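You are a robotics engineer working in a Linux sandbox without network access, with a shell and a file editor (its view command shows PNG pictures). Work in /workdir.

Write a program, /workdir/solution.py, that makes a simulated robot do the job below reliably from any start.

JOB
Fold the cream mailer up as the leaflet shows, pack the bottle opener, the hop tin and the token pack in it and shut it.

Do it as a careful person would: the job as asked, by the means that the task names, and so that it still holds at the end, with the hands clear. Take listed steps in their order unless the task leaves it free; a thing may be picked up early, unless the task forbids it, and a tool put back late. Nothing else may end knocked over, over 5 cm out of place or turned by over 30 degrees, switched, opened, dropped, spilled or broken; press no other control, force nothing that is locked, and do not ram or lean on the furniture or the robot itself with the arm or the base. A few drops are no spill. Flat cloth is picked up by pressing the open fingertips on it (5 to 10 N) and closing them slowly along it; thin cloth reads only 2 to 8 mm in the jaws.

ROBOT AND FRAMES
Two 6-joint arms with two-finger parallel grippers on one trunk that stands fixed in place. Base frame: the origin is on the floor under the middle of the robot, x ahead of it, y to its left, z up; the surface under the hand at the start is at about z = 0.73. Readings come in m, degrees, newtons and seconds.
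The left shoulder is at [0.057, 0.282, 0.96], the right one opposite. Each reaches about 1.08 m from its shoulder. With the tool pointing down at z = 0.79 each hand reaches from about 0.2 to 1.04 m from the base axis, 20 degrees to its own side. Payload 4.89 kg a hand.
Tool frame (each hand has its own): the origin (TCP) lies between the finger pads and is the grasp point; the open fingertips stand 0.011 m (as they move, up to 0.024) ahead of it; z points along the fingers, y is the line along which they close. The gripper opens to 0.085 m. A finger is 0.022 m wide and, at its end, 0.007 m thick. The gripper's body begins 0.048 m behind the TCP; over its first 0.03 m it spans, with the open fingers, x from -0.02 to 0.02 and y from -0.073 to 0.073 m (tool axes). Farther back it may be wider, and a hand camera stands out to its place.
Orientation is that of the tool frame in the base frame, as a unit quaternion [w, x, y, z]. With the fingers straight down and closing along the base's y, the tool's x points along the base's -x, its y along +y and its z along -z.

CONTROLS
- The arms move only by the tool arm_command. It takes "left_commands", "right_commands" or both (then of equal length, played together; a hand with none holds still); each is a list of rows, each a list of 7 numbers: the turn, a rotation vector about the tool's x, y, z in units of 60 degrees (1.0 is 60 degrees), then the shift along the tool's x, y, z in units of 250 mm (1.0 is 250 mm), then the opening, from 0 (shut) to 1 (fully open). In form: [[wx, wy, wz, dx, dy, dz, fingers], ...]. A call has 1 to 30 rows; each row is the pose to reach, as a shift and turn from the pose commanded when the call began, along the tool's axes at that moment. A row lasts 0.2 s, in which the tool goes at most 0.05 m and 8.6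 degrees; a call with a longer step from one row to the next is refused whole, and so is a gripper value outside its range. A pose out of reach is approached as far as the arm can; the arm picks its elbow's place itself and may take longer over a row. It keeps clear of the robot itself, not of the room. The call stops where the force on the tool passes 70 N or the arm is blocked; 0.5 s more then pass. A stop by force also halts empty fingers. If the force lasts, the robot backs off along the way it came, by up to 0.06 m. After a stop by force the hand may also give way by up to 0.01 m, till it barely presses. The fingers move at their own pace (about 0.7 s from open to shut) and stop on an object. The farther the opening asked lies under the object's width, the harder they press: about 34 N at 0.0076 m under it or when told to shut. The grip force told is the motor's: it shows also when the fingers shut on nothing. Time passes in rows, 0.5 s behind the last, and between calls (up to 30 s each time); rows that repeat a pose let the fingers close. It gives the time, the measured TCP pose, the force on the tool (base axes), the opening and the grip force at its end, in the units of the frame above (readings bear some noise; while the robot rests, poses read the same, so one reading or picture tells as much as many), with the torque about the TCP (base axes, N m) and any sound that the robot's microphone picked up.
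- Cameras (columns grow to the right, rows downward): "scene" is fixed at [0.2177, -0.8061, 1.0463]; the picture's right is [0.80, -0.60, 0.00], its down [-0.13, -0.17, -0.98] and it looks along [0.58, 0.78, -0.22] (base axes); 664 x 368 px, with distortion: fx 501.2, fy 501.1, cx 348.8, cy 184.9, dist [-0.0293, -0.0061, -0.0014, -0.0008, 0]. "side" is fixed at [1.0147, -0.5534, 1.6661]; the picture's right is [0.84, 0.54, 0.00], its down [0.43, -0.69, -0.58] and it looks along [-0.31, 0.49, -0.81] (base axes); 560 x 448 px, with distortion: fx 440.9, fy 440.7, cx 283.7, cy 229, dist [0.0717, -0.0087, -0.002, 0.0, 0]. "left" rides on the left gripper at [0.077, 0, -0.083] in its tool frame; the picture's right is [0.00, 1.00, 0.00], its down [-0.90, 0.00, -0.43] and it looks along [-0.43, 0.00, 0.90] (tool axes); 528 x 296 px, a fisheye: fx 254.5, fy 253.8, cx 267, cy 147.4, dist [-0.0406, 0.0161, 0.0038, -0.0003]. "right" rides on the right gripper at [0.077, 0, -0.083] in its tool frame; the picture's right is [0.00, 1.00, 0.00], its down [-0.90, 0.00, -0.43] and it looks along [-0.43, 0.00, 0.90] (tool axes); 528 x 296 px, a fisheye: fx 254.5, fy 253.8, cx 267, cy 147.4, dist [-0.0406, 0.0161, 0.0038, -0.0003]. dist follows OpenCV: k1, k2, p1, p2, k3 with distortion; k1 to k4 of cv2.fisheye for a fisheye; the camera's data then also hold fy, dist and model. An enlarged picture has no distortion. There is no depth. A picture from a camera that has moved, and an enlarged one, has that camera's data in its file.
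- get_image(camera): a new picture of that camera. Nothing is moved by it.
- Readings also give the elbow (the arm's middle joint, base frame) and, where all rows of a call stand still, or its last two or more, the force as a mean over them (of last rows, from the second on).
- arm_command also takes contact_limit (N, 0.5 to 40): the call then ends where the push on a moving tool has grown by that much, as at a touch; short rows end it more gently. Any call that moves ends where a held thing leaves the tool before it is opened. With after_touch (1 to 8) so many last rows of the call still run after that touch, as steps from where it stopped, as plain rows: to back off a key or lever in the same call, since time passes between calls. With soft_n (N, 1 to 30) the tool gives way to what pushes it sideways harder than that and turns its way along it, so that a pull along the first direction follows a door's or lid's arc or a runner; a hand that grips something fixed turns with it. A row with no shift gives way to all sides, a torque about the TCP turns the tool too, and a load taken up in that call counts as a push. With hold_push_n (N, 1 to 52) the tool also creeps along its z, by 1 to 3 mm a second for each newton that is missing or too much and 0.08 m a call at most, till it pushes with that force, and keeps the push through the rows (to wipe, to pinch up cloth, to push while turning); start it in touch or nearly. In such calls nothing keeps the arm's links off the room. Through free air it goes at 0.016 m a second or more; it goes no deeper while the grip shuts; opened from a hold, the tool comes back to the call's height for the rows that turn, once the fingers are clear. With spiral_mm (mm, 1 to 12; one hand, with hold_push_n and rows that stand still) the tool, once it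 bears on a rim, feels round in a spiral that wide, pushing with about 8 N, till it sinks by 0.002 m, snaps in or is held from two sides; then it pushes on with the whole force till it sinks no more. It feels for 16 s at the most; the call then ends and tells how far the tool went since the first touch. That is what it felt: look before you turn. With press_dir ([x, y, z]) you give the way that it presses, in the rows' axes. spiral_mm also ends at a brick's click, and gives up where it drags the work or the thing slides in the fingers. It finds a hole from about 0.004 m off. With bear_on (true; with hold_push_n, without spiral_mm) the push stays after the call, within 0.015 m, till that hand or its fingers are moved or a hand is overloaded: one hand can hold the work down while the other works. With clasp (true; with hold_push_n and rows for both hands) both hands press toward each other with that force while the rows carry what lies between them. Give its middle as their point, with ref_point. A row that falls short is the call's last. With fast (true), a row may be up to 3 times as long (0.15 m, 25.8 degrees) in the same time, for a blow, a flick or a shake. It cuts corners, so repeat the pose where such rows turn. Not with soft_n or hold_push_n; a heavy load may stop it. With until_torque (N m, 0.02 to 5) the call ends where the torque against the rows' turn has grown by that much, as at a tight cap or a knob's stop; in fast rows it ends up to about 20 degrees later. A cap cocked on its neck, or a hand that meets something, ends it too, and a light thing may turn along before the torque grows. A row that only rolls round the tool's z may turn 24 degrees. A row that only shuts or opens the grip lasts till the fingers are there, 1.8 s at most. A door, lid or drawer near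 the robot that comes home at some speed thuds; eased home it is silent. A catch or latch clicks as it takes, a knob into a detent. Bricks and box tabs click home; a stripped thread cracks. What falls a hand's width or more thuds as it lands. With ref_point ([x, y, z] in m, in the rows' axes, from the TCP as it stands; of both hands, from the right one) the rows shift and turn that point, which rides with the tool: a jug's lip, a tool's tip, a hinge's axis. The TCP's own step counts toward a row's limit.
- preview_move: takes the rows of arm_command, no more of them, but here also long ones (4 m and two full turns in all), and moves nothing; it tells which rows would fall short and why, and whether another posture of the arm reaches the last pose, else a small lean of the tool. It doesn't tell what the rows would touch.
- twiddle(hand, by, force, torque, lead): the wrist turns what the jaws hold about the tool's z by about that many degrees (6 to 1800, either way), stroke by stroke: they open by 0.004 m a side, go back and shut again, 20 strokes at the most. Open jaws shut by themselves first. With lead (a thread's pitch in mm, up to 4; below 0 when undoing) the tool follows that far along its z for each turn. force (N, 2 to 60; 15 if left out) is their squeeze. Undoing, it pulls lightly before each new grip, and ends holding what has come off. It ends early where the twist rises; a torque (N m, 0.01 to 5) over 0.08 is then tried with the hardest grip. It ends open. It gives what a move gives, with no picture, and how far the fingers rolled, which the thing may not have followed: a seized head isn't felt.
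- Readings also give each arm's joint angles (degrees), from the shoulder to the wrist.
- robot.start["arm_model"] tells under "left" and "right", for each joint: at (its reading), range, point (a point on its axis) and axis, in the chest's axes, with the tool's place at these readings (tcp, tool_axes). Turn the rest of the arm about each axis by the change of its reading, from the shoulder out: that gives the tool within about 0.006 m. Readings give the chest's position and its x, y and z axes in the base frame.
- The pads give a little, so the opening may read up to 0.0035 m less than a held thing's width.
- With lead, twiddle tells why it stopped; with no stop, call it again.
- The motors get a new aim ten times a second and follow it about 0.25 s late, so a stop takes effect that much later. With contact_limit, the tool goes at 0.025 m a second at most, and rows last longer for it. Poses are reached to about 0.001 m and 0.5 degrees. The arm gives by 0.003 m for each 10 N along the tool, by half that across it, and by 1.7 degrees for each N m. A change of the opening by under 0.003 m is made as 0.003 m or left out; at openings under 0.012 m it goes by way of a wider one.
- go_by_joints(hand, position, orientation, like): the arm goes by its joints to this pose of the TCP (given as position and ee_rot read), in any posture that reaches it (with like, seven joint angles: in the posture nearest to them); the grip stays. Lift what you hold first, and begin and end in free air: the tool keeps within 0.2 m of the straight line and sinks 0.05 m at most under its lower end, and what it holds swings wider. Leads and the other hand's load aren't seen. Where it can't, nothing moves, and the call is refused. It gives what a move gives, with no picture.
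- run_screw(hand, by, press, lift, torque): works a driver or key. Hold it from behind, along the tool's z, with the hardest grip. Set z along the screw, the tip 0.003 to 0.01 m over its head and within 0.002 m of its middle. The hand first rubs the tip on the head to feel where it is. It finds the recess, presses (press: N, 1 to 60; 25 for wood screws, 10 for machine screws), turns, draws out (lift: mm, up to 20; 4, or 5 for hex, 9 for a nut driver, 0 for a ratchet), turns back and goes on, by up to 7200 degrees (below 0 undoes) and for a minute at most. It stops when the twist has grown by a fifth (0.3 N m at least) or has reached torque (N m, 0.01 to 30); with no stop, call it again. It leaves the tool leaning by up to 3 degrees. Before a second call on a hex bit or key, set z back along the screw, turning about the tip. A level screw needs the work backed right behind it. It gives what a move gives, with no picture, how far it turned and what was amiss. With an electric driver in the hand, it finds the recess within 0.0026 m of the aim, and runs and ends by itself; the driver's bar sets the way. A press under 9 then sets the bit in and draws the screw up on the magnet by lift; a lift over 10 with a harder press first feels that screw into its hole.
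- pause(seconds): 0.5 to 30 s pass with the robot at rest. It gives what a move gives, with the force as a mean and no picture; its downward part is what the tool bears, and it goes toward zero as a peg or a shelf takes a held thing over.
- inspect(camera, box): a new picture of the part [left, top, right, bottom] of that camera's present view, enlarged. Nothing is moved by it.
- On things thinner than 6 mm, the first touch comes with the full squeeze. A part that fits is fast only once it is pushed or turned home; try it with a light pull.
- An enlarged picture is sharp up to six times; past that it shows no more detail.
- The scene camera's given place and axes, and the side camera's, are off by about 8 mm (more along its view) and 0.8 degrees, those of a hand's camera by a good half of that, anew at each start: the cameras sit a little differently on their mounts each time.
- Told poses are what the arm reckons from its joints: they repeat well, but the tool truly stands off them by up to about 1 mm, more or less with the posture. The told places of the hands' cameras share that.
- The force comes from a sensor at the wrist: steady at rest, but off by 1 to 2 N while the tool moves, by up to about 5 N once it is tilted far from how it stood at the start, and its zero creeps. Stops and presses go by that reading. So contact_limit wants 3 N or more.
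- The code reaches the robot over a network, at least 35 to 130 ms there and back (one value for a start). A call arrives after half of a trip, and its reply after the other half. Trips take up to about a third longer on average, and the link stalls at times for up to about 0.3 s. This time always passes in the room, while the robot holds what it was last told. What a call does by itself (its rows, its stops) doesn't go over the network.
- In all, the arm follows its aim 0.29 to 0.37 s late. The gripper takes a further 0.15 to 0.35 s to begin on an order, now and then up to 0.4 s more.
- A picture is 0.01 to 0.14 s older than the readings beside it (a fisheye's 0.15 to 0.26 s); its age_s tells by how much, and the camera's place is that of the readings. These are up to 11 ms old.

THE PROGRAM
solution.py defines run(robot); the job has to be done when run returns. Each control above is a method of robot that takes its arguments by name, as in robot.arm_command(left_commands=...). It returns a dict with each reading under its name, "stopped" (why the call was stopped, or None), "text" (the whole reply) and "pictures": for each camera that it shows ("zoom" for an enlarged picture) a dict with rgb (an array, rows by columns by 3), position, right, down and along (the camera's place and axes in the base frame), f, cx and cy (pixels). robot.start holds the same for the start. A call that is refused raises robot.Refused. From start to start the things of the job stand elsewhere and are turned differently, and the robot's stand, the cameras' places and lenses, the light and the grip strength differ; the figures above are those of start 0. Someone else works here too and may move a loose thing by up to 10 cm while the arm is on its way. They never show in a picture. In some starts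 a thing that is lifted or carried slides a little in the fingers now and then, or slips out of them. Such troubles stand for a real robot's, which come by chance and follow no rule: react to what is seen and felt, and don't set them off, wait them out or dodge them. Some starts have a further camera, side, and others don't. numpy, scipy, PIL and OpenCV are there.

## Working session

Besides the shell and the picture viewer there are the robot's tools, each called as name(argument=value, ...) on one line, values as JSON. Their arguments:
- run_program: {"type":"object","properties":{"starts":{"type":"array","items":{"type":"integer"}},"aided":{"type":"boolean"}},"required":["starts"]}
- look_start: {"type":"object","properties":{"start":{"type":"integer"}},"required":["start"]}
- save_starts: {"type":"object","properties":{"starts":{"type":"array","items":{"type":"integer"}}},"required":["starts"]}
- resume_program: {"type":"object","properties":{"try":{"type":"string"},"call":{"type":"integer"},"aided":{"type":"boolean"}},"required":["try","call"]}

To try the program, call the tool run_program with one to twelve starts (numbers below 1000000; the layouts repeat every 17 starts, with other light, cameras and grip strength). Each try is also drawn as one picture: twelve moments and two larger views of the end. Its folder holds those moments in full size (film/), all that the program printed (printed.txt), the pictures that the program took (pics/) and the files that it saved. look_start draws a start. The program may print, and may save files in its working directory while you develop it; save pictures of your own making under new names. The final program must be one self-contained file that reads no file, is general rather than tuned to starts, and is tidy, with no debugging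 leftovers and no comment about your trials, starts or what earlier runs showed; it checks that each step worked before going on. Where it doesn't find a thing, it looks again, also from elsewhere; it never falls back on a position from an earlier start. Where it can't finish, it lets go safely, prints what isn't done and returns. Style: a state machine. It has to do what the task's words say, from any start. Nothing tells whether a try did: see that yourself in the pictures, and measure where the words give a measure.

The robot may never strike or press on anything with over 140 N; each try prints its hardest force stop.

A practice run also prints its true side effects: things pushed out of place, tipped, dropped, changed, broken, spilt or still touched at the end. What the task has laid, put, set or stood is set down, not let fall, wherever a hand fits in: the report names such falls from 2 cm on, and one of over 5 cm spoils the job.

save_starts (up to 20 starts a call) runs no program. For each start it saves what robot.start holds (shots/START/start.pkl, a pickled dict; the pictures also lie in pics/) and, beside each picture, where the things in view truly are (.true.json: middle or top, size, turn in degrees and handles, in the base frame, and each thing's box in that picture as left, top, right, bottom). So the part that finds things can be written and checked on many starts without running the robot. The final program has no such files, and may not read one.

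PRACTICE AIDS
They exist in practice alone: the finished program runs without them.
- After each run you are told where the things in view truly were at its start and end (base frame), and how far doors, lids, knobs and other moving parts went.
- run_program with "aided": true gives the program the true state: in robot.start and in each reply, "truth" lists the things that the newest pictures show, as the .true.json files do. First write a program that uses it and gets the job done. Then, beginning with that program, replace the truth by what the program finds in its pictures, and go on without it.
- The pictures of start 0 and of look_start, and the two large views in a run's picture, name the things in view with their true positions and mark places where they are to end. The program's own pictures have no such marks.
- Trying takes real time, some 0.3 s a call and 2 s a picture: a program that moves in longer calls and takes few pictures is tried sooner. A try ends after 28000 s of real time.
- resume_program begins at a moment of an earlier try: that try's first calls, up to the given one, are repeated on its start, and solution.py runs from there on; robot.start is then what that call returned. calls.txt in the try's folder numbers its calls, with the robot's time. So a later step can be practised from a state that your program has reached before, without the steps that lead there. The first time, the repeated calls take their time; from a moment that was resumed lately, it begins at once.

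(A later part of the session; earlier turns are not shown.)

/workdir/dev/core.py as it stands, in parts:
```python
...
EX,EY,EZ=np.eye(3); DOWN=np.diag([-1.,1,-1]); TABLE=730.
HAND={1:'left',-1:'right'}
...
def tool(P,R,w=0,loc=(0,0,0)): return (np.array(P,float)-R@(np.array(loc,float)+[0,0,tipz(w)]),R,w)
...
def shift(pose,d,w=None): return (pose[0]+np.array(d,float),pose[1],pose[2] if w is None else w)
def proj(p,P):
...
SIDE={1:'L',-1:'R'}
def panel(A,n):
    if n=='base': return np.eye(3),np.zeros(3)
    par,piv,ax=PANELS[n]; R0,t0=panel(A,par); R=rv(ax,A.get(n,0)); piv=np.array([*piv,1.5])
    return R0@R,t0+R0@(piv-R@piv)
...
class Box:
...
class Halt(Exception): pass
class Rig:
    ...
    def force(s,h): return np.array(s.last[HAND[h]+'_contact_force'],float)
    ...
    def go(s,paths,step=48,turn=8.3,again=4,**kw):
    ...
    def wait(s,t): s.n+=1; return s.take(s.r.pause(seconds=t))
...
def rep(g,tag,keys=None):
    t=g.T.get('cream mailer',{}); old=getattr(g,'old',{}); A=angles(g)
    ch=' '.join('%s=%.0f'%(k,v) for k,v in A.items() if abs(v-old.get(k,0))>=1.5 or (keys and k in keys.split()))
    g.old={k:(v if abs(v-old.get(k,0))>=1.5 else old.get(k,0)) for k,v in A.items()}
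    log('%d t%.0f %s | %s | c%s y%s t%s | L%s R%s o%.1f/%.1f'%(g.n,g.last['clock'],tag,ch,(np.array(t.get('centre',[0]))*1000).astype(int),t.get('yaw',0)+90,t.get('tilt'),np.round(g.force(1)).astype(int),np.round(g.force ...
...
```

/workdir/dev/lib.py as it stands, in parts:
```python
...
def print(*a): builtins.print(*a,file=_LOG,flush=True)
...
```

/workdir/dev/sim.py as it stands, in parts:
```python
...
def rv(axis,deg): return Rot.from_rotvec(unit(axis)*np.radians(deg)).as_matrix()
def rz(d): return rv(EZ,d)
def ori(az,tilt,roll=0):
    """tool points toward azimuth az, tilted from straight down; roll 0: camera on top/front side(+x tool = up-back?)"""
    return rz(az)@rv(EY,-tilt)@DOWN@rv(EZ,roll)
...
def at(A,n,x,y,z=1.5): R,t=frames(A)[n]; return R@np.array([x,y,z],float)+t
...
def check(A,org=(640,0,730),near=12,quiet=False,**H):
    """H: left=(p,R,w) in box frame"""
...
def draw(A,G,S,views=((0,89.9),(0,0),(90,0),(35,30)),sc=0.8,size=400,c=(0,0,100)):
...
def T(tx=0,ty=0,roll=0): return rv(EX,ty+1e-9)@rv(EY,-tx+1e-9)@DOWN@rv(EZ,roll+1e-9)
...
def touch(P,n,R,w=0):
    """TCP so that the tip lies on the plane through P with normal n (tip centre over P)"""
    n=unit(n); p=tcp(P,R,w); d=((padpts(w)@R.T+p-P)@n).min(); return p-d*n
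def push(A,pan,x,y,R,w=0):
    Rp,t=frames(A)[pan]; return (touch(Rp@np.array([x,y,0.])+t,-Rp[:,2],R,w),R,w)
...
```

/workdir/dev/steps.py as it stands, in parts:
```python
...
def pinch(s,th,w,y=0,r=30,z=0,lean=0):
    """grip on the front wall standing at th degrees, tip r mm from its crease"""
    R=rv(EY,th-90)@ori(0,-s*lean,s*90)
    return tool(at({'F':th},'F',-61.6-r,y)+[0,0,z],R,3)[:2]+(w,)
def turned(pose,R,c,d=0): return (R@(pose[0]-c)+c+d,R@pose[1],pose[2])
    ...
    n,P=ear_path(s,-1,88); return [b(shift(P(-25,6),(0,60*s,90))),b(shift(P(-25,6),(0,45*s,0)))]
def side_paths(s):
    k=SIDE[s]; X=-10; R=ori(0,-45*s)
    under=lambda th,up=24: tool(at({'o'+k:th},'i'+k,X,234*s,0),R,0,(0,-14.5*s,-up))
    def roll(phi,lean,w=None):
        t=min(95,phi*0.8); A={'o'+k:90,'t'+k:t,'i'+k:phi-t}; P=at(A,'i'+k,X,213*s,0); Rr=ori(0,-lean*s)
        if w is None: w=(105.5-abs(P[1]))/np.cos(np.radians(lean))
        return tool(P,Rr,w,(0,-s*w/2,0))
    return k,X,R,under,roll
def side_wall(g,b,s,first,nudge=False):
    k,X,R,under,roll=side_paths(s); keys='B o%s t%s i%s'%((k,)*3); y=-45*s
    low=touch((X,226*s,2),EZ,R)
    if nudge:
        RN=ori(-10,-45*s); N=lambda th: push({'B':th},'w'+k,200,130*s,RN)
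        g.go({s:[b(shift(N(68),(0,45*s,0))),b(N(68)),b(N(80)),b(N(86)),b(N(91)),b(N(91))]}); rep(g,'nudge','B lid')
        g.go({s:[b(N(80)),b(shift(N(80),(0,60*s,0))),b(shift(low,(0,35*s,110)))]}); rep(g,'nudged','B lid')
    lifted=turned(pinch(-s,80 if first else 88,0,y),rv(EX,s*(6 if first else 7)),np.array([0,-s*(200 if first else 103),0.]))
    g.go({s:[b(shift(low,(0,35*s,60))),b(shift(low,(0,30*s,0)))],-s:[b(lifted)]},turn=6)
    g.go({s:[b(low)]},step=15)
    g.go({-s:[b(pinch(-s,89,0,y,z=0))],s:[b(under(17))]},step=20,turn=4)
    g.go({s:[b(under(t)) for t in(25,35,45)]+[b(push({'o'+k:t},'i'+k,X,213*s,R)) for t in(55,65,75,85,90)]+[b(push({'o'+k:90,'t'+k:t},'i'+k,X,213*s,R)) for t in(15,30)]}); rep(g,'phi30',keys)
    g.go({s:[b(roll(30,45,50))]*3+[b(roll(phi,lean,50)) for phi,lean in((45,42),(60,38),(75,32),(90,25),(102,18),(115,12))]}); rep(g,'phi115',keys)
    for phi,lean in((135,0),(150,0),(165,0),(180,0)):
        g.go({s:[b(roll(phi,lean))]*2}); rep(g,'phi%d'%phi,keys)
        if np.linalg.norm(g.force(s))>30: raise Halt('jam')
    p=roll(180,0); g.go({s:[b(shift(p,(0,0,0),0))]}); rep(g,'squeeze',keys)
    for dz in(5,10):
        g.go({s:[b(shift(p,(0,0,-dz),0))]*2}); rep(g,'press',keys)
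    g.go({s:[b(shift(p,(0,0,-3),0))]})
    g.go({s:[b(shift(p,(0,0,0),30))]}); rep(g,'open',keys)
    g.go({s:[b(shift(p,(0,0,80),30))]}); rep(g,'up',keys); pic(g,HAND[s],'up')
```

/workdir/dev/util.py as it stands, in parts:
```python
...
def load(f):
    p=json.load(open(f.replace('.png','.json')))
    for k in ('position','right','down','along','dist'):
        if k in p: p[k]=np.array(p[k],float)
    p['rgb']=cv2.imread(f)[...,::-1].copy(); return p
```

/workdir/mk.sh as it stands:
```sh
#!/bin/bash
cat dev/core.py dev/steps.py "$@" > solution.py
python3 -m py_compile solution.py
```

```bash
cd /workdir && ls runs | tail -12 && cat runs/023_start18/log.txt | tail -60 && ls runs/023_start18 && cat dev/sim.py
```

```text
017_start1
018_start1
019_start1
020_start1
021_start1
021_start18
022_start1
022_start18
022_start35
023_start1
023_start18
023_start35
2 t4 caged |  | c[666 110 731] y2.0 t0 | L[-2  1  6] R[ 1 -1  3] o0.0/0.0
3 t5 moved |  | c[587  60 732] y-1.0 t0 | L[1 4 6] R[0 1 0] o0.0/0.0
4 t6 up |  | c[587  60 732] y-1.0 t0 | L[ 0 -1  0] R[0 0 0] o0.0/0.0
7 t10 hold |  | c[587  60 731] y-1.0 t0 | L[-5  1 20] R[1 1 1] o0.0/0.0
8 t13 F30 | F=26 | c[588  60 731] y-1.0 t0 | L[-1  0 22] R[-5  0 -2] o0.0/0.0
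9 t16 F146 | F=140 eFL=-10 eFR=-10 | c[589  60 731] y-1.0 t0 | L[ 1 -1 21] R[-7  3  5] o0.0/0.0
10 t29 dwell | F=140 eFL=-12 eFR=-12 | c[589  60 731] y-1.0 t0 | L[ 2 -1 21] R[-5  1  4] o0.0/0.0
11 t30 rel | F=84 eFL=-1 eFR=-1 | c[589  60 731] y-1.0 t0 | L[ 1  1 21] R[0 1 0] o0.0/0.0
12 t32 free | F=84 | c[589  60 731] y-1.0 t0 | L[1 0 0] R[1 2 1] o0.0/0.0
15 t37 pinch | F=82 | c[588  60 732] y-1.0 t0 | L[0 0 0] R[-1  2  0] o3.0/0.0
16 t38 lifted | F=66 B=-0 oL=2 tL=3 iL=2 | c[588  66 779] y-1.0 t14 | L[ 0  1 -1] R[-2  2  0] o3.0/0.0
17 t40 under |  | c[587  66 778] y-1.0 t14 | L[0 0 0] R[-2  2  1] o3.0/0.0
18 t41 down | F=82 B=1 | c[588  60 738] y0.0 t5 | L[-1  0 -1] R[ 0  2 -1] o3.3/0.0
20 t47 open | F=82 B=1 tL=1 | c[588  61 737] y0.0 t5 | L[1 0 1] R[-2  2  0] o0.0/0.0
22 t52 B90 | B=86 lid=10 flap=0 | c[588  61 731] y0.0 t0 | L[-2  3 18] R[0 1 0] o0.0/0.0
27 t62 slid | B=121 lid=1 oL=-0 tL=-0 | c[588  62 732] y0.0 t0 | L[-5 -3 30] R[ 1 -1  2] o0.0/0.0
28 t64 deep | B=143 eBL=-12 eBR=-12 | c[587  62 731] y0.0 t0 | L[-4 -1 29] R[11 -2 19] o0.0/0.0
29 t78 dwell | B=152 eBL=-45 eBR=-45 | c[587  62 731] y0.0 t0 | L[-4 -2 29] R[ 4 -1  8] o0.0/0.0
30 t80 rel | B=91 lid=1 eBL=-21 eBR=-21 | c[587  62 732] y0.0 t0 | L[-5 -2 30] R[-1  0  0] o0.0/0.0
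Box(586.9,61.9,-0.3)
35 t90 pinch | F=88 B=89 | c[587  62 732] y0.0 t0 | L[0 0 0] R[0 3 0] o3.0/0.0
38 t99 rel | F=87 B=87 eFR=81 | c[587  62 732] y-1.0 t0 | L[0 0 0] R[0 3 0] o3.0/0.0
41 t109 rel | F=87 B=78 eBR=81 | c[587  62 732] y-1.0 t0 | L[0 0 0] R[0 3 1] o3.0/0.0
48 t121 pinch | F=88 | c[588  61 732] y-1.0 t0 | L[2 2 0] R[-1  0  0] o0.0/3.0
51 t130 rel | F=88 B=79 eFL=84 | c[588  61 732] y-1.0 t0 | L[2 1 1] R[0 0 0] o0.0/3.0
54 t140 rel | F=88 B=76 eBL=84 | c[588  61 732] y-1.0 t0 | L[2 2 0] R[0 0 0] o0.0/3.0
Box(587.9,61.4,-0.7)
56 t142 nudge | B=90 lid=1 | c[588  62 732] y-1.0 t0 | L[3 0 1] R[0 0 0] o0.0/3.0
57 t144 nudged | B=88 lid=1 | c[588  62 732] y-1.0 t0 | L[3 0 1] R[0 0 0] o0.0/3.0
61 t151 phi30 | F=89 B=87 eFL=90 eBL=90 oL=90 tL=17 iL=13 | c[589  60 732] y-1.0 t0 | L[2 3 1] R[ 0 -2  0] o0.0/3.0
62 t153 phi115 | B=86 oL=90 tL=99 iL=12 | c[589  61 732] y-1.0 t0 | L[0 0 3] R[0 0 0] o50.7/3.0
  stop: stopped in row 3 (left hand): the held thing left the tool; the commanded pose is now the measured one
64 t156 phi135 | B=86 oL=90 tL=98 iL=35 | c[589  62 732] y-1.0 t0 | L[ 0 -1  1] R[1 1 0] o38.5/3.0
65 t158 phi150 | B=86 oL=90 tL=99 iL=50 | c[588  62 732] y0.0 t0 | L[ 0 -3  1] R[ 0  2 -1] o30.7/3.0
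66 t159 phi165 | B=86 oL=90 tL=98 iL=62 | c[589  62 731] y-1.0 t0 | L[-1 -6  7] R[ 1  3 -1] o22.6/3.0
67 t161 phi180 | B=86 oL=89 tL=92 iL=72 | c[589  64 732] y0.0 t0 | L[-2 -8 10] R[ 1  7 -1] o20.4/3.0
68 t162 squeeze | B=86 oL=89 tL=90 iL=75 | c[589  64 731] y0.0 t0 | L[ -1 -10   8] R[1 8 0] o20.0/3.0
69 t163 press | B=86 oL=89 tL=89 iL=76 | c[589  64 732] y0.0 t0 | L[-5 -6 21] R[ 3  8 -2] o20.0/3.0
70 t164 press | B=86 oL=89 tL=89 iL=76 | c[589  64 732] y0.0 t0 | L[-8 -5 34] R[ 3  9 -2] o19.6/3.0
72 t166 open | B=86 oL=89 tL=88 iL=77 | c[588  62 732] y0.0 t0 | L[ 0 -2  1] R[0 2 0] o30.7/3.0
73 t167 up | B=86 eFL=86 eBL=84 oL=50 tL=57 iL=43 | c[588  61 732] y-1.0 t0 | L[ 0  0 -1] R[0 0 0] o30.3/3.0
Box(588.3,61.4,-0.6)
82 t178 pinch | F=88 | c[589  62 732] y-1.0 t0 | L[1 0 0] R[0 2 0] o3.0/0.0
86 t185 phi30 | B=84 eFR=90 eBR=90 oR=90 tR=16 iR=13 | c[589  62 732] y0.0 t0 | L[0 2 2] R[ 0 -1  1] o3.0/0.0
87 t187 phi115 | B=84 oR=90 tR=73 iR=43 | c[589  63 732] y0.0 t0 | L[ 1  0 -1] R[-1  1  3] o3.3/50.7
88 t189 phi135 | B=84 oR=90 tR=82 iR=52 | c[589  62 732] y-1.0 t0 | L[ 0 -2  0] R[0 1 1] o3.0/39.2
89 t190 phi150 | B=84 oR=90 tR=88 iR=60 | c[589  62 731] y-1.0 t0 | L[ 1 -2 -1] R[0 1 2] o3.0/30.3
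90 t191 phi165 | B=84 oR=89 tR=90 iR=73 | c[589  62 732] y-1.0 t0 | L[ 1 -2 -1] R[0 2 1] o3.0/21.5
91 t192 phi180 | B=84 oR=89 tR=77 iR=92 | c[589  61 732] y-1.0 t0 | L[ 1 -5 -1] R[-1  6  4] o3.3/16.6
92 t194 squeeze | B=84 oR=90 tR=70 iR=110 | c[589  62 732] y-1.0 t0 | L[ 2 -2  0] R[-1  2  7] o3.0/9.2
93 t195 press | B=84 oR=90 tR=71 iR=110 | c[589  62 732] y-1.0 t0 | L[ 2 -2  0] R[-4  0 16] o3.0/9.2
  !! heard click, click
  >> ['heard: click, click']
94 t196 press | B=84 oR=90 tR=80 iR=100 | c[589  62 732] y0.0 t0 | L[ 2 -2 -1] R[-6 -2 25] o3.0/9.6
96 t198 open | B=84 oR=90 tR=80 iR=99 | c[589  62 732] y-1.0 t0 | L[1 0 1] R[0 0 1] o3.0/30.3
97 t200 up | B=84 oR=90 tR=80 iR=99 | c[589  62 732] y-1.0 t0 | L[1 0 0] R[0 0 0] o3.0/30.3
101 t202 end |  | c[589  62 731] y-1.0 t0 | L[ 1  0 -1] R[0 0 0] o30.0/30.3
{'F': 89.0, 'B': 84.4, 'lid': 0.3, 'flap': 0.3, 'eFL': 85.9, 'eBL': 84.5, 'oL': 48.8, 'tL': 56.6, 'iL': 42.9, 'wL': 0.8, 'eFR': 89.5, 'eBR': 89.5, 'oR': 89.6, 'tR': 80.1, 'iR': 99.1, 'wR': 0.1}
calls.txt
film
film.png
log.txt
pics
printed.txt
solution.py
z_005_caged.png
z_013_F.png
z_032_B.png
z_044_earsR.png
z_055_earsL.png
z_074_up.png
z_075_sideL.png
z_079_sideL.png
z_098_up.png
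z_101_sideR.png
"""offline geometry (mm). Box frame: X toward lid, Y left, Z up from table."""
import numpy as np, cv2, pickle
from scipy.spatial.transform import Rotation as Rot
from scipy.spatial import cKDTree
np.set_printoptions(precision=1,suppress=True,linewidth=200)
DOWN=np.diag([-1.,1,-1]); EX,EY,EZ=np.eye(3)
def unit(a): a=np.array(a,float); return a/np.linalg.norm(a)
def rv(axis,deg): return Rot.from_rotvec(unit(axis)*np.radians(deg)).as_matrix()
def rz(d): return rv(EZ,d)
def ori(az,tilt,roll=0):
    """tool points toward azimuth az, tilted from straight down; roll 0: camera on top/front side(+x tool = up-back?)"""
    return rz(az)@rv(EY,-tilt)@DOWN@rv(EZ,roll)
# ---------- mailer
def mir(P): return [(x,-y) for x,y in P]
EAR=[(123,100),(121,132),(107.5,157),(69,157),(65,153),(65,100)]
PAN={}
def add(n,par,piv,ax,poly): PAN[n]=dict(par=par,piv=np.array([*piv,1.5]),ax=np.array(ax,float),poly=np.array(poly,float))
add('base',None,(0,0),EX,[(-61.6,-103.2),(61.6,-103.2),(61.6,103.2),(-61.6,103.2)])
add('F','base',(-61.6,0),EY,[(-124.5,-100),(-61.6,-100),(-61.6,100),(-124.5,100)])
add('B','base',(61.6,0),-EY,[(124.5,-100),(61.6,-100),(61.6,100),(124.5,100)])
add('lid','B',(124.5,0),-EY,[(124.5,-93),(244,-93),(244,93),(124.5,93)])
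add('flap','lid',(244,0),-EY,[(244,-88),(278,-88),(294,-82),(300.5,-66),(300.5,66),(294,82),(278,88),(244,88)])
for s,k in((1,'L'),(-1,'R')):
    m=(lambda P:P) if s>0 else mir
    add('eF'+k,'F',(0,100*s),EX*s,m([(-x,y) for x,y in EAR])); add('eB'+k,'B',(0,100*s),EX*s,m(EAR))
    add('o'+k,'base',(0,103.2*s),EX*s,m([(-63.5,103.2),(63.5,103.2),(63.5,166.3),(-63.5,166.3)]))
    add('t'+k,'o'+k,(0,166.3*s),EX*s,m([(-60,166.3),(60,166.3),(60,173.2),(-60,173.2)]))
    add('i'+k,'t'+k,(0,173.2*s),EX*s,m([(-59.5,173.2),(59.5,173.2),(56,234),(44,237),(-44,237),(-56,234)]))
    add('w'+k,'lid',(0,92*s),EX*s,m([(127,92),(140,119),(163,138),(177.5,146),(218,146),(237,92)]))
def frames(A):
    F={}
    for n,p in PAN.items():
        if p['par'] is None: F[n]=(np.eye(3),np.zeros(3)); continue
        R0,t0=F[p['par']]; R=rv(p['ax'],A.get(n,0)+1e-9)
        F[n]=(R0@R,t0+R0@(p['piv']-R@p['piv']))
    return F
def at(A,n,x,y,z=1.5): R,t=frames(A)[n]; return R@np.array([x,y,z],float)+t
def polydist(P,poly):
    a=poly; b=np.roll(poly,-1,0); d=b-a
    t=np.clip(((P[:,None]-a)*d).sum(-1)/(d*d).sum(-1),0,1)
    D=np.linalg.norm(P[:,None]-a-t[...,None]*d,axis=-1).min(1)
    cr=d[:,0]*(P[:,None,1]-a[:,1])-d[:,1]*(P[:,None,0]-a[:,0])
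    ins=(cr>=0).all(1)|(cr<=0).all(1)
    return np.where(ins,-D,D)
def pandist(P,A):
    out={}
    for n,(R,t) in frames(A).items():
        L=(P-t)@R; dz=np.abs(L[:,2]-1.5)-1.5; k=dz<40
        if not k.any(): out[n]=(99,0); continue
        dp=polydist(L[k,:2],PAN[n]['poly']); z=dz[k]
        d=np.where((dp<0)&(z<0),np.maximum(dp,z),np.hypot(np.maximum(dp,0),np.maximum(z,0)))
        i=d.argmin(); out[n]=(d[i],np.nonzero(k)[0][i])
    return out
# ---------- gripper
def prism(poly,x0,x1,ds):
    poly=np.array(poly,float); pts=[]
    edge=np.vstack([np.linspace(a,b,max(2,int(np.linalg.norm(b-a)/ds)+1)) for a,b in zip(poly,np.roll(poly,-1,0))])
    for x in np.linspace(x0,x1,max(2,int((x1-x0)/ds)+1)): pts.append(np.c_[np.full(len(edge),x),edge])
    lo,hi=poly.min(0),poly.max(0); G=np.stack(np.meshgrid(np.arange(lo[0],hi[0],ds),np.arange(lo[1],hi[1],ds)),-1).reshape(-1,2)
    G=G[polydist(G,poly)<0]
    for x in(x0,x1): pts.append(np.c_[np.full(len(G),x),G])
    return np.vstack(pts)
def link(a,b,r):
    a,b=np.array(a),np.array(b); t=np.linspace(0,2*np.pi,9)[:-1]; c=np.c_[np.cos(t),np.sin(t)]*r
    return cv2.convexHull(np.vstack([a+c,b+c]).astype(np.float32))[:,0]
def tipz(w): return 9.5-44+np.sqrt(57.5**2-(w/2-5.7)**2)
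_G={}
def gripper(w):
    w=round(w)
    if w in _G: return _G[w]
    h=w/2; tz=tipz(w); j=np.array([h+7.5,tz-44.6]); k=j+[18,-6.5]
    a=np.arctan2(37,44)-np.arctan2(h-5.7,tz+34.5); cp=np.array([30.6+31.5*np.cos(a)+4.1*np.sin(a),-85.1+31.5*np.sin(a)-4.1*np.cos(a)])
    parts={'pad':prism([(h,tz),(h+7.5,tz),(h+7.5,tz-37.5),(h,tz-37.5)],-11,11,2),
      'fol':prism([(h+7,tz-7),(h+13,tz-9),(h+15,tz-30),(k[0]+4,k[1]+3),(k[0]+3,k[1]-4),(h+2,tz-48)],-9,9,3),
      'spr':prism(link((13.2,-79.1),j,6),-19.5,19.5,4),'cpl':prism(link(k,cp,6),-13.5,13.5,4),'drv':prism(link(cp,(30.6,-85.1),8),-8,8,5)}
    parts={n:np.vstack([P,P*[1,-1,1]]) for n,P in parts.items()}
    t=np.linspace(0,2*np.pi,40); parts['body']=np.vstack([np.c_[38*np.cos(t),40*np.sin(t),0*t+z] for z in np.arange(-185,-84,6)]+[prism([(-40,-85),(-22,-66),(22,-66),(40,-85)],-30,30,5)])
    parts['cam']=np.vstack([prism([(-20,-78),(20,-78),(20,-118),(-20,-118)],58,98,6),prism([(-15,-105),(15,-105),(15,-125),(-15,-125)],35,70,6),prism([(-15,-85),(15,-85),(15,-120),(-15,-120)],-55,-37,6)])
    _G[w]=(np.vstack(list(parts.values())),np.concatenate([[n]*len(P) for n,P in parts.items()])); return _G[w]
# ---------- arms (robot frame, mm)
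AM=pickle.load(open('/workdir/shots/5/start.pkl','rb'))['arm_model']; J=[0,1,3,4,5,6]
def fk(h,q):
    m=AM[h]; R=np.eye(3); t=np.zeros(3); P=[]; A=[]
    for j,a in zip(J,q):
        p=np.array(m['point'][j])*1000+[0,0,960]; ax=unit(m['axis'][j]); P.append(R@p+t); A.append(R@ax)
        Rj=rv(ax,a-m['at'][j]+1e-9); t=t+R@(p-Rj@p); R=R@Rj
    return R@(np.array(m['tcp'])*1000+[0,0,960])+t,R@np.array(m['tool_axes']).T,np.array(P),np.array(A)
def ik1(h,p,R,q):
    q=np.array(q,float)
    for _ in range(40):
        p0,R0,P,A=fk(h,q); e=np.r_[(p-p0)/300,Rot.from_matrix(R@R0.T).as_rotvec()]
        if np.abs(e).max()<2e-3: return q,True
        Jm=np.r_[np.cross(A,p0-P).T/300,A.T]; d=Jm.T@np.linalg.solve(Jm@Jm.T+1e-4*np.eye(6),e); q+=np.degrees(d)*min(1,0.4/np.abs(d).max())
    return q,False
def ik(h,p,R,q=None):
    if q is None: q=[AM[h]['at'][j] for j in J]
    p0,R0,_,_=fk(h,q); z0,z1=R0[:,2],R[:,2]; S=Rot.from_rotvec(unit(np.cross(z0,z1)+1e-9)*np.arccos(np.clip(z0@z1,-1,1))); tw=Rot.from_matrix((S.as_matrix()@R0).T@R).as_rotvec()
    for s in np.linspace(0,1,7)[1:]: q,ok=ik1(h,p0+(p-p0)*s,Rot.from_rotvec(S.as_rotvec()*s).as_matrix()@R0@Rot.from_rotvec(tw*s).as_matrix(),q)
    q[5]=(q[5]+180)%360-180
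    return q,ok
def armpts(h,q):
    p,R,P,A=fk(h,q); w2=p-R[:,2]*242; el=P[2]; s=1 if h=='left' else -1; lat=A[1]*s
    segs=[(P[1],el-lat*131,55),(el-lat*131,el+lat*10,58),(el,P[3],42),(P[3]+lat*40,P[4],40),(P[4]-A[4]*np.sign(A[4]@(w2-P[4]))*25,w2,40),(w2-R[:,2]*25,w2+R[:,2]*60,40)]
    return np.vstack([np.c_[np.linspace(a,b,int(np.linalg.norm(b-a)/15)+2),np.full(int(np.linalg.norm(b-a)/15)+2,r)] for a,b,r in segs])
def tcp(P,R,w=0,loc=(0,0,0)): return np.array(P,float)-R@(np.array(loc,float)+[0,0,tipz(w)])
def check(A,org=(640,0,730),near=12,quiet=False,**H):
    """H: left=(p,R,w) in box frame"""
    org=np.array(org,float); G={}; S={}; out=[]
    for h,(p,R,w) in H.items():
        P,lab=gripper(w); G[h]=P@R.T+p; q,ok=ik(h,p+org,R); S[h]=armpts(h,q); S[h][:,:3]-=org
        txt=[]
        for nm,k in(('pad',lab=='pad'),('',lab!='pad')):
            D=pandist(G[h][k],A); txt+=['%s/%s %.1f'%(lab[k][i],n,d) for n,(d,i) in D.items() if d<near]
        i=G[h][:,2].argmin(); za=(S[h][:,2]-S[h][:,3]).min()
        out.append('%s q%s%s low %s %.0f arm %.0f | %s'%(h[0],np.round(q).astype(int),'' if ok else ' NOIK',lab[i],G[h][i,2],za,', '.join(txt)))
    if len(H)==2:
        d,i=cKDTree(G['left']).query(G['right']); k=d.argmin(); a,b=S['left'],S['right']
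        aa=(np.linalg.norm(a[:,None,:3]-b[None,:,:3],axis=-1)-a[:,None,3]-b[None,:,3]).min()
        ag=min((cKDTree(G[g]).query(S[s][:,:3])[0]-S[s][:,3]).min() for g,s in(('left','right'),('right','left')))
        out.append('HH %.0f (%s-%s) AA %.0f AG %.0f'%(d[k],gripper(H['left'][2])[1][i[k]],gripper(H['right'][2])[1][k],aa,ag))
    if not quiet: print('  '+'\n  '.join(out))
    return G,S
def draw(A,G,S,views=((0,89.9),(0,0),(90,0),(35,30)),sc=0.8,size=400,c=(0,0,100)):
    ims=[]
    for az,el in views:
        f=rz(az)@rv(EY,el)@EX; r=unit(np.cross(f,EZ)); d=np.cross(f,r); im=np.full((size,size,3),255,np.uint8)
        pr=lambda P:(np.c_[(P-c)@r,(P-c)@d]*sc+size/2).astype(int)
        for h in S:
            for u,s in zip(pr(S[h][:,:3]),S[h][:,3]): cv2.circle(im,tuple(map(int,u)),int(s*sc),(235,225,225) if h=='left' else (225,225,235),-1)
        for h in G:
            u=pr(G[h]); k=((u>=0)&(u<size)).all(1); im[u[k,1],u[k,0]]=(200,80,0) if h=='left' else (0,60,200)
        for n,(R,t) in frames(A).items():
            P=np.c_[PAN[n]['poly'],np.full(len(PAN[n]['poly']),1.5)]@R.T+t; cv2.polylines(im,[pr(P)],True,(0,120,0),1,cv2.LINE_AA)
        cv2.rectangle(im,(0,0),(size-1,size-1),(0,0,0)); ims.append(im)
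    return np.hstack(ims)
def T(tx=0,ty=0,roll=0): return rv(EX,ty+1e-9)@rv(EY,-tx+1e-9)@DOWN@rv(EZ,roll+1e-9)
def padpts(w=0): 
    return np.array([[x,y,tipz(w)] for x in(-11,11) for y in(-w/2-7.5,w/2+7.5)])
def touch(P,n,R,w=0):
    """TCP so that the tip lies on the plane through P with normal n (tip centre over P)"""
    n=unit(n); p=tcp(P,R,w); d=((padpts(w)@R.T+p-P)@n).min(); return p-d*n
def push(A,pan,x,y,R,w=0):
    Rp,t=frames(A)[pan]; return (touch(Rp@np.array([x,y,0.])+t,-Rp[:,2],R,w),R,w)
def hold(x,y,R,w=0): return (touch(np.array([x,y,3.]),EZ,R,w),R,w)
_c={}; exec(open('/workdir/dev/core.py').read()+open('/workdir/dev/steps.py').read(),_c)
globals().update({k:v for k,v in _c.items() if k not in('draw','check','frames','ik','fk','unit','rv','rz','J','T','_c','__builtins__')})
def lerp(a,b,k):
    w=Rot.from_matrix(a[1].T@b[1]).as_rotvec(); return (a[0]+(b[0]-a[0])*k,a[1]@Rot.from_rotvec(w*k).as_matrix(),a[2]+(b[2]-a[2])*k)
def sweep(A,path,n=4,near=15,skip=()):
    """min distance of gripper to every panel along a path; A: dict or list of dicts"""
    best={}; low=1e9
    for i in range(len(path)-1):
        for k in np.linspace(0,1,n+1):
            p,R,w=lerp(path[i],path[i+1],k); P,lab=gripper(w); G=P@R.T+p; low=min(low,G[:,2].min())
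            a=A if isinstance(A,dict) else {q:A[i].get(q,0)*(1-k)+A[i+1].get(q,0)*k for q in set(A[i])|set(A[i+1])}
            for nm,(d,j) in pandist(G,a).items():
                if nm not in skip and d<best.get(nm,(near,))[0]: best[nm]=(d,lab[j],i+k)
    print('  low %.0f | '%low+', '.join('%s/%s %.1f@%.1f'%(l,nm,d,i) for nm,(d,l,i) in best.items()))
```

```bash
cd /workdir && tail -40 runs/023_start18/calls.txt; cat shots/1/*scene*.true.json 2>/dev/null | head -c 5000; ls shots/1 shots/1/pics
```

```text
62 153.3 s arm_command
63 155.1 s arm_command
64 155.9 s arm_command
65 157.5 s arm_command
66 158.7 s arm_command
67 160.8 s arm_command
68 161.7 s arm_command
69 162.7 s arm_command
70 163.7 s arm_command
71 164.6 s arm_command
72 166.0 s arm_command
73 167.0 s arm_command
74 167.1 s get_image
75 167.2 s inspect
76 168.6 s arm_command
77 169.7 s arm_command
78 172.9 s arm_command
79 173.0 s inspect
80 176.2 s arm_command
81 177.7 s arm_command
82 178.5 s arm_command
83 180.2 s arm_command
84 181.2 s arm_command
85 182.3 s arm_command
86 184.9 s arm_command
87 187.3 s arm_command
88 188.6 s arm_command
89 189.6 s arm_command
90 190.7 s arm_command
91 192.3 s arm_command
92 193.9 s arm_command
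93 195.0 s arm_command
94 196.0 s arm_command
95 196.9 s arm_command
96 198.3 s arm_command
97 199.5 s arm_command
98 199.6 s get_image
99 201.0 s arm_command
100 202.0 s arm_command
101 202.1 s inspect
shots/1:
pics
start.pkl

shots/1/pics:
000_left.json
000_left.png
000_left.true.json
000_right.json
000_right.png
000_right.true.json
000_scene.json
000_scene.png
000_scene.true.json
000_side.json
000_side.png
000_side.true.json
```

```bash
cd /workdir && python3 -c "
import json
d=json.load(open('shots/1/pics/000_side.true.json'))
d=d if isinstance(d,list) else d.get('things',d)
for t in d: print(json.dumps(t)[:420])
" | grep -v -E 'ear"|wing"|wall"|wall top"'; cat summ.py; ls start0 start0/pics; nproc
```

```text
{"name": "cream mailer", "centre": [0.666, 0.11, 0.731], "size": [0.206, 0.123, 0.003], "yaw": -88.0, "tilt": 0, "foot_top_z": [0.73, 0.733], "box": [307, 209, 367, 254]}
{"name": "bottle opener", "centre": [0.716, 0.437, 0.739], "size": [0.12, 0.038, 0.018], "yaw": 91.0, "tilt": 0, "foot_top_z": [0.73, 0.748], "box": [263, 273, 290, 304]}
{"name": "cream mailer inside", "top": [0.67, 0.11, 0.733], "size": [0.162, 0.096], "yaw": -88.0}
{"name": "hop tin", "centre": [0.805, 0.394, 0.739], "size": [0.054, 0.054, 0.019], "yaw": -58.0, "tilt": 0, "foot_top_z": [0.73, 0.749], "box": [245, 261, 265, 279]}
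{"name": "token pack", "centre": [0.705, -0.196, 0.739], "size": [0.075, 0.046, 0.018], "yaw": -145.0, "tilt": 0, "foot_top_z": [0.73, 0.748], "box": [346, 174, 370, 187]}
import json,glob,pickle,numpy as np
from PIL import Image
for s in range(17):
    T={}
    for f in glob.glob(f'shots/{s}/pics/*.true.json'):
        for t in json.load(open(f))['things']: T[t['name']]=t
    d=pickle.load(open(f'shots/{s}/start.pkl','rb'))
    print(s,list(d['pictures']), d['left_position'],d['right_position'],d['chest position'])
    for n,t in T.items():
        if 'moves' not in t: print('   ',n,t.get('centre',t.get('top')),t['size'],t['yaw'])
ims=[Image.open(f'shots/{s}/pics/000_scene.png') for s in range(17)]
W=Image.new('RGB',(664*3,368*6))
for i,m in enumerate(ims): W.paste(m,((i%3)*664,(i//3)*368))
W.save('m_scene.png')
start0:
pics

start0/pics:
000_left.json
000_left.png
000_right.json
000_right.png
000_scene.json
000_scene.png
000_side.json
000_side.png
2
```

View /workdir/runs/023_start18/z_101_sideR.png

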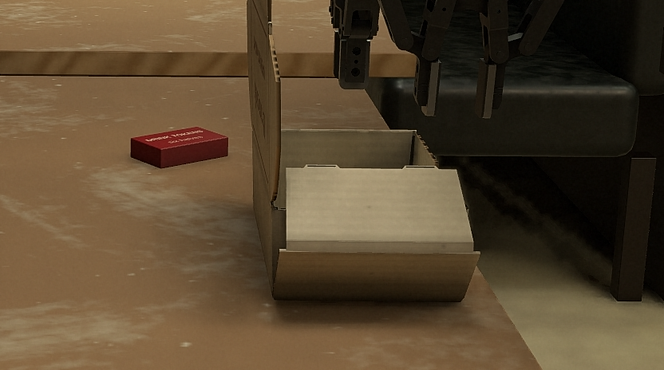

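```bash
cd /workdir && python3 - <<'E'
s=open('dev/steps.py').read()
i=s.index('def side_paths')
s=s[:i]+'''def side_paths(s):
    k=SIDE[s]; X=-10; R=ori(0,-45*s)
    under=lambda th,up=24: tool(at({'o'+k:th},'i'+k,X,234*s,0),R,0,(0,-14.5*s,-up))
    def roll(phi,lean,w=None,y=224):
        t=min(95,phi*0.8); A={'o'+k:90,'t'+k:t,'i'+k:phi-t}; P=at(A,'i'+k,X,y*s,0); Rr=ori(0,-lean*s)
        if w is None: w=(105.5-abs(P[1]))/np.cos(np.radians(lean))+max(0,-37*np.tan(np.radians(lean)))
        return tool(P,Rr,w,(0,-s*w/2,0))
    return k,X,R,under,roll
def side_wall(g,b,s,first,nudge=False,Y=224,tilt=0):
    k,X,R,under,roll=side_paths(s); keys='B o%s t%s i%s'%((k,)*3); y=-45*s
    low=touch((X,226*s,2),EZ,R)
    if nudge:
        RN=ori(-10,-45*s); N=lambda th: push({'B':th},'w'+k,200,130*s,RN)
        g.go({s:[b(shift(N(68),(0,45*s,0))),b(N(68)),b(N(80)),b(N(86)),b(N(91)),b(N(91))]}); rep(g,'nudge','B lid')
        g.go({s:[b(N(80)),b(shift(N(80),(0,60*s,0))),b(shift(low,(0,35*s,110)))]}); rep(g,'nudged','B lid')
    lifted=turned(pinch(-s,80 if first else 88,0,y),rv(EX,s*(6 if first else 7)),np.array([0,-s*(200 if first else 103),0.]))
    g.go({s:[b(shift(low,(0,35*s,60))),b(shift(low,(0,30*s,0)))],-s:[b(lifted)]},turn=6)
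    g.go({s:[b(low)]},step=15)
    g.go({-s:[b(pinch(-s,89,0,y,z=0))],s:[b(under(17))]},step=20,turn=4)
    g.go({s:[b(under(t)) for t in(25,35,45)]+[b(push({'o'+k:t},'i'+k,X,213*s,R)) for t in(55,65,75,85,90)]+[b(push({'o'+k:90,'t'+k:t},'i'+k,X,213*s,R)) for t in(15,30)]}); rep(g,'phi30',keys)
    g.go({s:[b(roll(30,45,60,213))]*3+[b(roll(phi,lean,60,yy)) for phi,lean,yy in((45,42,213),(60,38,215),(75,32,218),(90,25,220),(102,18,222),(115,12,Y))]}); rep(g,'phi115',keys)
    for phi,lean in((135,0),(150,-tilt),(165,-tilt/2),(180,0)):
        g.go({s:[b(roll(phi,lean,y=Y))]*2}); rep(g,'phi%d'%phi,keys)
        if np.linalg.norm(g.force(s))>30: raise Halt('jam')
    p=roll(180,0,y=Y); g.go({s:[b(shift(p,(0,0,0),0))]}); rep(g,'squeeze',keys)
    for dz in(4,8):
        r=g.go({s:[b(shift(p,(0,0,-dz),0))]*2}); rep(g,'press',keys)
    g.go({s:[b(shift(p,(0,0,-2),0))]})
    g.go({s:[b(shift(p,(0,0,0),30))]}); rep(g,'open',keys)
    g.go({s:[b(shift(p,(0,0,90),30))]}); rep(g,'up',keys)
def item(g,name):
    t=g.T[name]; return Box(t['centre'][0]*1000,t['centre'][1]*1000,t['yaw'])
def flap_grip(s,phi,w,B=86,lid=0):
    A={'B':B,'lid':lid,'flap':phi}; R=rv(EY,90-B-lid-phi)@ori(0,-70*s,-90*s)
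    return tool(at(A,'flap',277,62*s),R,3)[:2]+(w,)
def crease_flap(g,b,s,top=85):
    P=lambda phi,w,**k: flap_grip(s,phi,w,**k)
    g.go({s:[b(shift(P(0,45),(0,70*s,25))),b(P(0,45))]})
    g.go({s:[b(P(0,0))]}); rep(g,'flap pinch','B lid flap')
    g.go({s:[b(P(t,0)) for t in np.linspace(0,top,12)[1:]]}); rep(g,'flap top','B lid flap')
    g.go({s:[b(P(t,0)) for t in np.linspace(top,top*.55,6)[1:]]}); rep(g,'flap back','B lid flap')
    g.go({s:[b(P(top*.55,20))]})
    g.go({s:[b(shift(P(top*.55,20),(0,115*s,10)))]}); rep(g,'flap free','B lid flap')
def wing_pose(s,th,r,B,lid=0,w=None,gap=0):
    n='w'+SIDE[s]; A={'B':B,'lid':lid,n:th}; R=rv(EY,90-B-lid)@ori(0,-70*s,-90*s)
    P=at(A,n,182,(92+r)*s,0); N=-panel(A,n)[0][:,2]; back=-panel(A,'lid')[0][:,2]
    c=P+N*(11*abs(R[:,0]@N)+3.75*abs(R[:,1]@N)+gap)
    if w is None: w=(at(A,'lid',182,0,0)-c)@back-3.75
    return tool(c+back*(w/2+3.75),R,w)
def wing_path(s,top):
    W=lambda *a,**k: wing_pose(s,*a,**k)
    return [W(0,48,80,w=60,gap=15)],[W(t,r,B,l,w=60) for t,r,B,l in((0,48,85,0),(12,48,91,3),(28,48,92,4),(45,48,92,4),(60,47,92,3),(75,46,91,2),(90,44,89,0),(105,42,87,0),(120,39,86,0),(132,36,86,0))],[W(t,34,86) for t in(142,152,top)]
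def crease_wing(g,b,s,top=163,dwell=2):
    n='w'+SIDE[s]; a,c,d=wing_path(s,top); keys='B lid '+n
    g.go({s:[b(shift(a[0],(-60,70*s,30))),b(shift(a[0],(0,45*s,15))),b(a[0])]}); rep(g,'behind',keys)
    g.go({s:[b(p) for p in c[:4]]}); rep(g,'w45',keys)
    g.go({s:[b(p) for p in c[4:]]}); rep(g,'w132',keys)
    g.go({s:[b(p) for p in d for _ in(0,1)]}); rep(g,'wtop',keys)
    g.wait(dwell); rep(g,'dwell',keys)
    g.go({s:[b(c[-1])]*3+[b(p) for p in c[-2:4:-1]]+[b(shift(c[5],(0,60*s,20)))]}); rep(g,'wfree',keys)
def corner(th,phi,lean,Y,w=None,r=36,B=87):
    """open jaws astride the crease between lid and flap"""
    A={'B':B,'lid':th+90-B,'flap':phi}; R=ori(lean,0); R=R@rz(90)
    N=-panel(A,'flap')[0][:,2]; M=-panel(A,'lid')[0][:,2]; u=R[:,1]*np.sign(R[0,1])
    P=at(A,'flap',244+r,Y,0); P=P-u*0+N*max(0,7.5*(u@N))
    if w is None: w=(at(A,'lid',200,Y,0)-P)@M/(u@M)
    return tool(P+u*w/2,R,w)
def lid_stop(s,Y,B=87,gap=0): return push({'B':B},'B',114,Y,ori(-8,-35*s),gap=gap)
'''
open('dev/steps.py','w').write(s)
E
cat > /tmp/c1.py <<'E'
exec(open('/workdir/dev/sim.py').read())
org=(588,61,730)
A0=dict(F=88,B=86,eFL=90,eFR=90,eBL=90,eBR=90,oL=90,oR=90,tL=90,tR=90,iL=90,iR=90)
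ims=[]
print('flap')
for phi in(0,45,85):
    A=dict(A0,flap=phi); G,S=check(A,org,left=flap_grip(1,phi,3),right=pinch(-1,88,3,-45))
ims.append(draw(A,G,S))
print('wing')
for s in(1,-1):
  a,c,d=wing_path(s,163)
  for p,(t,B,l) in zip([a[0],c[0],c[3],c[6],c[9],d[0],d[2]],[(0,85,0),(0,85,0),(45,92,4),(90,89,0),(132,86,0),(142,86,0),(163,86,0)]):
    A=dict(A0,flap=48,B=B,lid=l); A['w'+SIDE[s]]=t; print(t,round(p[2],1)); G,S=check(A,org,**{HAND[s]:p}) if t!=132 else check(A,org,**{HAND[s]:p,HAND[-s]:pinch(-s,88,3,-45*s)})
    if s==1 and t==132: ims.append(draw(A,G,S))
print('close')
for th,phi,lean,w in((0,60,-10,70),(20,72,-5,70),(45,85,5,70),(55,100,15,None),(62,108,22,None),(68,108,25,None)):
    p=corner(th,phi,lean,-20,w); A=dict(A0,B=87,lid=th+3,flap=phi,wL=94,wR=94); print(th,phi,round(p[2],1))
    G,S=check(A,org,right=p,left=lid_stop(1,10)) if th>=45 else check(A,org,right=p)
ims.append(draw(A,G,S))
cv2.imwrite('/workdir/m.png',np.vstack(ims))
E
python3 /tmp/c1.py
```

```text
flap
  l q[ -8  29 101 105  22  68] low cam 201 arm 175 | pad/flap -0.0, fol/flap 4.8
  r q[ 31  35 101 138  91 -59] low pad 31 arm 175 | pad/F -0.0, fol/F 3.9
  HH 133 (pad-body) AA 256 AG 133
  l q[-10  31 120 165  15  62] low cpl 181 arm 175 | pad/flap -0.0, fol/flap 4.8
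  r q[ 31  35 101 138  91 -59] low pad 31 arm 175 | pad/F -0.0, fol/F 3.9
  HH 109 (fol-cam) AA 229 AG 112
  l q[-10  53 113 238  10  80] low drv 129 arm 44 | pad/flap -0.0, fol/flap 4.8
  r q[ 31  35 101 138  91 -59] low pad 31 arm 175 | pad/F -0.0, fol/F 3.9
  HH 96 (pad-cam) AA 225 AG 110
wing
0 60
  l q[-13  45  88  94  26  58] low cam 92 arm 138 | 
0 60
  l q[-14  41  95  99  25  55] low cam 100 arm 146 | pad/wL 0.0, fol/wL -0.5
45 60
  l q[-15  35 109 112  24  50] low cam 104 arm 150 | pad/wL 0.0, fol/wL 4.3
90 60
  l q[-12  36 108 114  23  59] low cam 105 arm 150 | pad/wL 0.0, fol/wL 7.3
132 60
  l q[ -9  38 104 116  22  66] low cam 104 arm 150 | pad/wL -0.0, fol/wL 10.1
  r q[ 31  35 101 138  91 -59] low pad 31 arm 175 | pad/F -0.0, fol/F 3.9
  HH 105 (pad-body) AA 262 AG 146
142 24.0
  l q[ -9  37 106 116  22  66] low cam 106 arm 152 | pad/lid -0.0, pad/wL -0.0, fol/lid 4.3, fol/wL 5.0
163 13.6
  l q[ -8  37 105 118  22  68] low cam 106 arm 152 | pad/lid 0.2, pad/wL 0.2, spr/lid 3.5, spr/wL 3.7
0 60
  r q[ -3  47  90 119  21  81] low cam 92 arm 138 | 
0 60
  r q[ -3  44  97 127  21  81] low cam 100 arm 146 | pad/wR 0.0, fol/wR -0.5
45 60
  r q[ -3  40 110 149  20  82] low cam 104 arm 150 | pad/wR 0.0, fol/wR 4.3
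90 60
  r q[  1  42 107 150  20  92] low cam 105 arm 150 | pad/wR 0.0, fol/wR 7.3
132 60
  r q[  3  45 102 151  20  98] low cam 104 arm 150 | pad/wR -0.0, fol/wR 10.1
  l q[ 21  28 115 145  91 -69] low pad 31 arm 175 | pad/F -0.0, fol/F 3.9
  HH 105 (body-pad) AA 262 AG 146
142 24.0
  r q[  3  43 104 151  20  98] low cam 106 arm 152 | pad/lid -0.0, pad/wR -0.0, fol/lid 4.3, fol/wR 5.0
163 13.6
  r q[  3  44 103 153  20 100] low cam 106 arm 152 | pad/lid 0.2, pad/wR 0.2, spr/lid 3.5, spr/wR 3.7
close
0 60 70
  r q[ 26  44  56  91  86 116] low pad 192 arm 175 | pad/flap 0.0, fol/flap 6.6
20 72 70
  r q[ 28  37  73 105  88 118] low pad 170 arm 175 | pad/flap 0.0, fol/flap 7.8
45 85 70
  r q[ 32  33  90 126  93 122] low pad 126 arm 175 | pad/flap 0.0, fol/flap 9.7
  l q[  6  41  93 128  55   1] low pad 48 arm 175 | pad/B 0.0, pad/lid 1.3, fol/B 2.7, cam/lid -1.0, cam/wL -0.5
  HH 34 (cam-cam) AA 119 AG 55
55 100 48.6
  r q[ 35  32  99 143  98 124] low pad 99 arm 175 | pad/lid 0.2, pad/flap 0.2, fol/lid 10.1, fol/flap 10.1
  l q[  6  41  93 128  55   1] low pad 48 arm 175 | pad/B 0.0, pad/lid 1.5, fol/B 2.7, fol/lid 3.6
  HH 36 (cam-cam) AA 126 AG 66
62 108 47.3
  r q[ 36  33 103 154 103 124] low pad 82 arm 175 | pad/lid -0.1, pad/flap -0.1, fol/lid 9.7, fol/flap 9.5
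  l q[  6  41  93 128  55   1] low pad 48 arm 175 | pad/B 0.0, pad/lid 1.7, fol/B 2.7, fol/lid 3.7
  HH 44 (cam-cam) AA 134 AG 78
68 108 49.5
  r q[ 37  34 105 159 105 124] low pad 70 arm 175 | pad/F 8.2, pad/lid -0.2, pad/flap -0.3, fol/F 11.6, fol/lid 9.7, fol/flap 9.3
  l q[  6  41  93 128  55   1] low pad 48 arm 175 | pad/B 0.0, pad/lid 1.8, fol/B 2.7, fol/lid 3.8
  HH 48 (cam-cam) AA 139 AG 88
```

```bash
cd /workdir && python3 - <<'E'
s=open('dev/steps.py').read()
s=s.replace("R=rv(EY,90-B-lid-phi)@ori(0,-70*s,-90*s)\n    return tool(at(A,'flap',277,62*s),R,3)","R=rv(EY,90-B-lid-phi)@ori(0,-55*s,-90*s)\n    return tool(at(A,'flap',272,60*s),R,3)")
s=s.replace("'B',114,Y,ori(-8,-35*s)","'B',110,Y,ori(-8,-58*s)")
open('dev/steps.py','w').write(s)
E
cat > /tmp/c1.py <<'E'
exec(open('/workdir/dev/sim.py').read())
org=(588,61,730)
A0=dict(F=88,B=86,eFL=90,eFR=90,eBL=90,eBR=90,oL=90,oR=90,tL=90,tR=90,iL=90,iR=90)
for org in((588,61,730),(600,0,730)):
  for s in(1,-1):
    for phi in(0,45,65,85):
      A=dict(A0,flap=phi); G,S=check(A,org,**{HAND[s]:flap_grip(s,phi,3)})
for th,phi,lean,w in((45,85,5,70),(68,108,25,None)):
    p=corner(th,phi,lean,10,w); A=dict(A0,B=87,lid=th+3,flap=phi,wL=94,wR=94); print(th,phi,round(p[2],1))
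    G,S=check(A,org,right=p,left=lid_stop(1,30))
cv2.imwrite('/workdir/m.png',draw(A,G,S))
E
python3 /tmp/c1.py
```

```text
  l q[ -5  26  99 115  36  82] low pad 202 arm 175 | pad/flap -0.0, fol/flap 4.3
  l q[ -6  28 123 184  31  81] low pad 192 arm 175 | pad/flap -0.0, fol/flap 4.3
  l q[ -7  38 125 219  29  83] low cpl 162 arm 128 | pad/flap -0.0, fol/flap 4.3
  l q[ -7  51 120 250  28  88] low drv 132 arm 49 | pad/flap -0.0, fol/flap 4.3
  r q[  6  32  96 133  35 101] low pad 202 arm 175 | pad/flap -0.0, fol/flap 4.3
  r q[  8  34 115 198  41  99] low pad 192 arm 175 | pad/flap -0.0, fol/flap 4.3
  r q[  9  42 116 224  43  96] low cpl 162 arm 117 | pad/flap -0.0, fol/flap 4.3
  r q[  9  52 113 247  44  92] low drv 132 arm 48 | pad/flap -0.0, fol/flap 4.3
  l q[  1  30  96 123  35  91] low pad 202 arm 175 | pad/flap -0.0, fol/flap 4.3
  l q[  1  32 117 192  36  91] low pad 192 arm 175 | pad/flap -0.0, fol/flap 4.3
  l q[  1  41 119 222  36  91] low cpl 162 arm 121 | pad/flap -0.0, fol/flap 4.3
  l q[  1  52 115 248  36  90] low drv 132 arm 48 | pad/flap -0.0, fol/flap 4.3
  r q[  1  30  96 123  35  91] low pad 202 arm 175 | pad/flap -0.0, fol/flap 4.3
  r q[  1  32 117 192  36  91] low pad 192 arm 175 | pad/flap -0.0, fol/flap 4.3
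  r q[  1  41 119 222  36  91] low cpl 162 arm 121 | pad/flap -0.0, fol/flap 4.3
  r q[  1  52 115 248  36  90] low drv 132 arm 48 | pad/flap -0.0, fol/flap 4.3
45 85 70
  r q[ 29  31  92 128  92 119] low pad 126 arm 175 | pad/flap 0.0, fol/flap 9.7
  l q[  3  48  93 131  32  -7] low drv 40 arm 117 | pad/B 0.0, pad/lid 2.4, spr/B -0.5, spr/lid -1.5, cpl/eBL 7.4, cpl/oL 8.2, spr/tL 8.5, spr/iL 9.0, spr/wL 3.9
  HH 61 (cpl-pad) AA 195 AG 111
68 108 49.5
  r q[ 34  33 108 162 104 121] low pad 70 arm 175 | pad/F 8.2, pad/lid -0.2, pad/flap -0.3, fol/F 11.6, fol/lid 9.7, fol/flap 9.3
  l q[  3  48  93 131  32  -7] low drv 40 arm 117 | pad/B 0.0, pad/lid 2.9, spr/B -0.5, spr/lid -0.9, cpl/eBL 7.4, cpl/oL 8.2, spr/tL 8.5, spr/iL 9.0, spr/wL 4.7
  HH 69 (cam-cam) AA 195 AG 119
```

```bash
cd /workdir && cat > /tmp/o.py <<'E'
import pickle,json,glob,numpy as np,cv2
_c={}; exec(open('/workdir/dev/core.py').read(),_c); proj=_c['proj']; rz=_c['rz']
ims=[]
for s in(0,1,2,3,4,5):
    d=pickle.load(open(f'shots/{s}/start.pkl','rb')); T={}
    for f in glob.glob(f'shots/{s}/pics/*.true.json'):
        for t in json.load(open(f))['things']: T[t['name']]=t
    t=T['bottle opener']; row=[]
    for cam in('left','scene'):
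        p=d['pictures'][cam]
        u,v=np.meshgrid(np.arange(-90,90,.6),np.arange(45,-45,-.6)); P=np.stack([u,v,0*u],-1)@rz(t['yaw']).T+np.array(t['centre'])*1000
        q=proj(p,P.reshape(-1,3)).reshape(*u.shape,2).astype(np.float32)
        im=cv2.remap(p['rgb'][...,::-1].copy(),q[...,0],q[...,1],cv2.INTER_CUBIC); cv2.rectangle(im,(50,43),(250,107),(0,255,0)); row.append(im)
    ims.append(np.vstack(row))
cv2.imwrite('m.png',np.vstack([np.hstack(ims[:3]),np.hstack(ims[3:])]))
E
python3 /tmp/o.py
```

```text
(no output)
```

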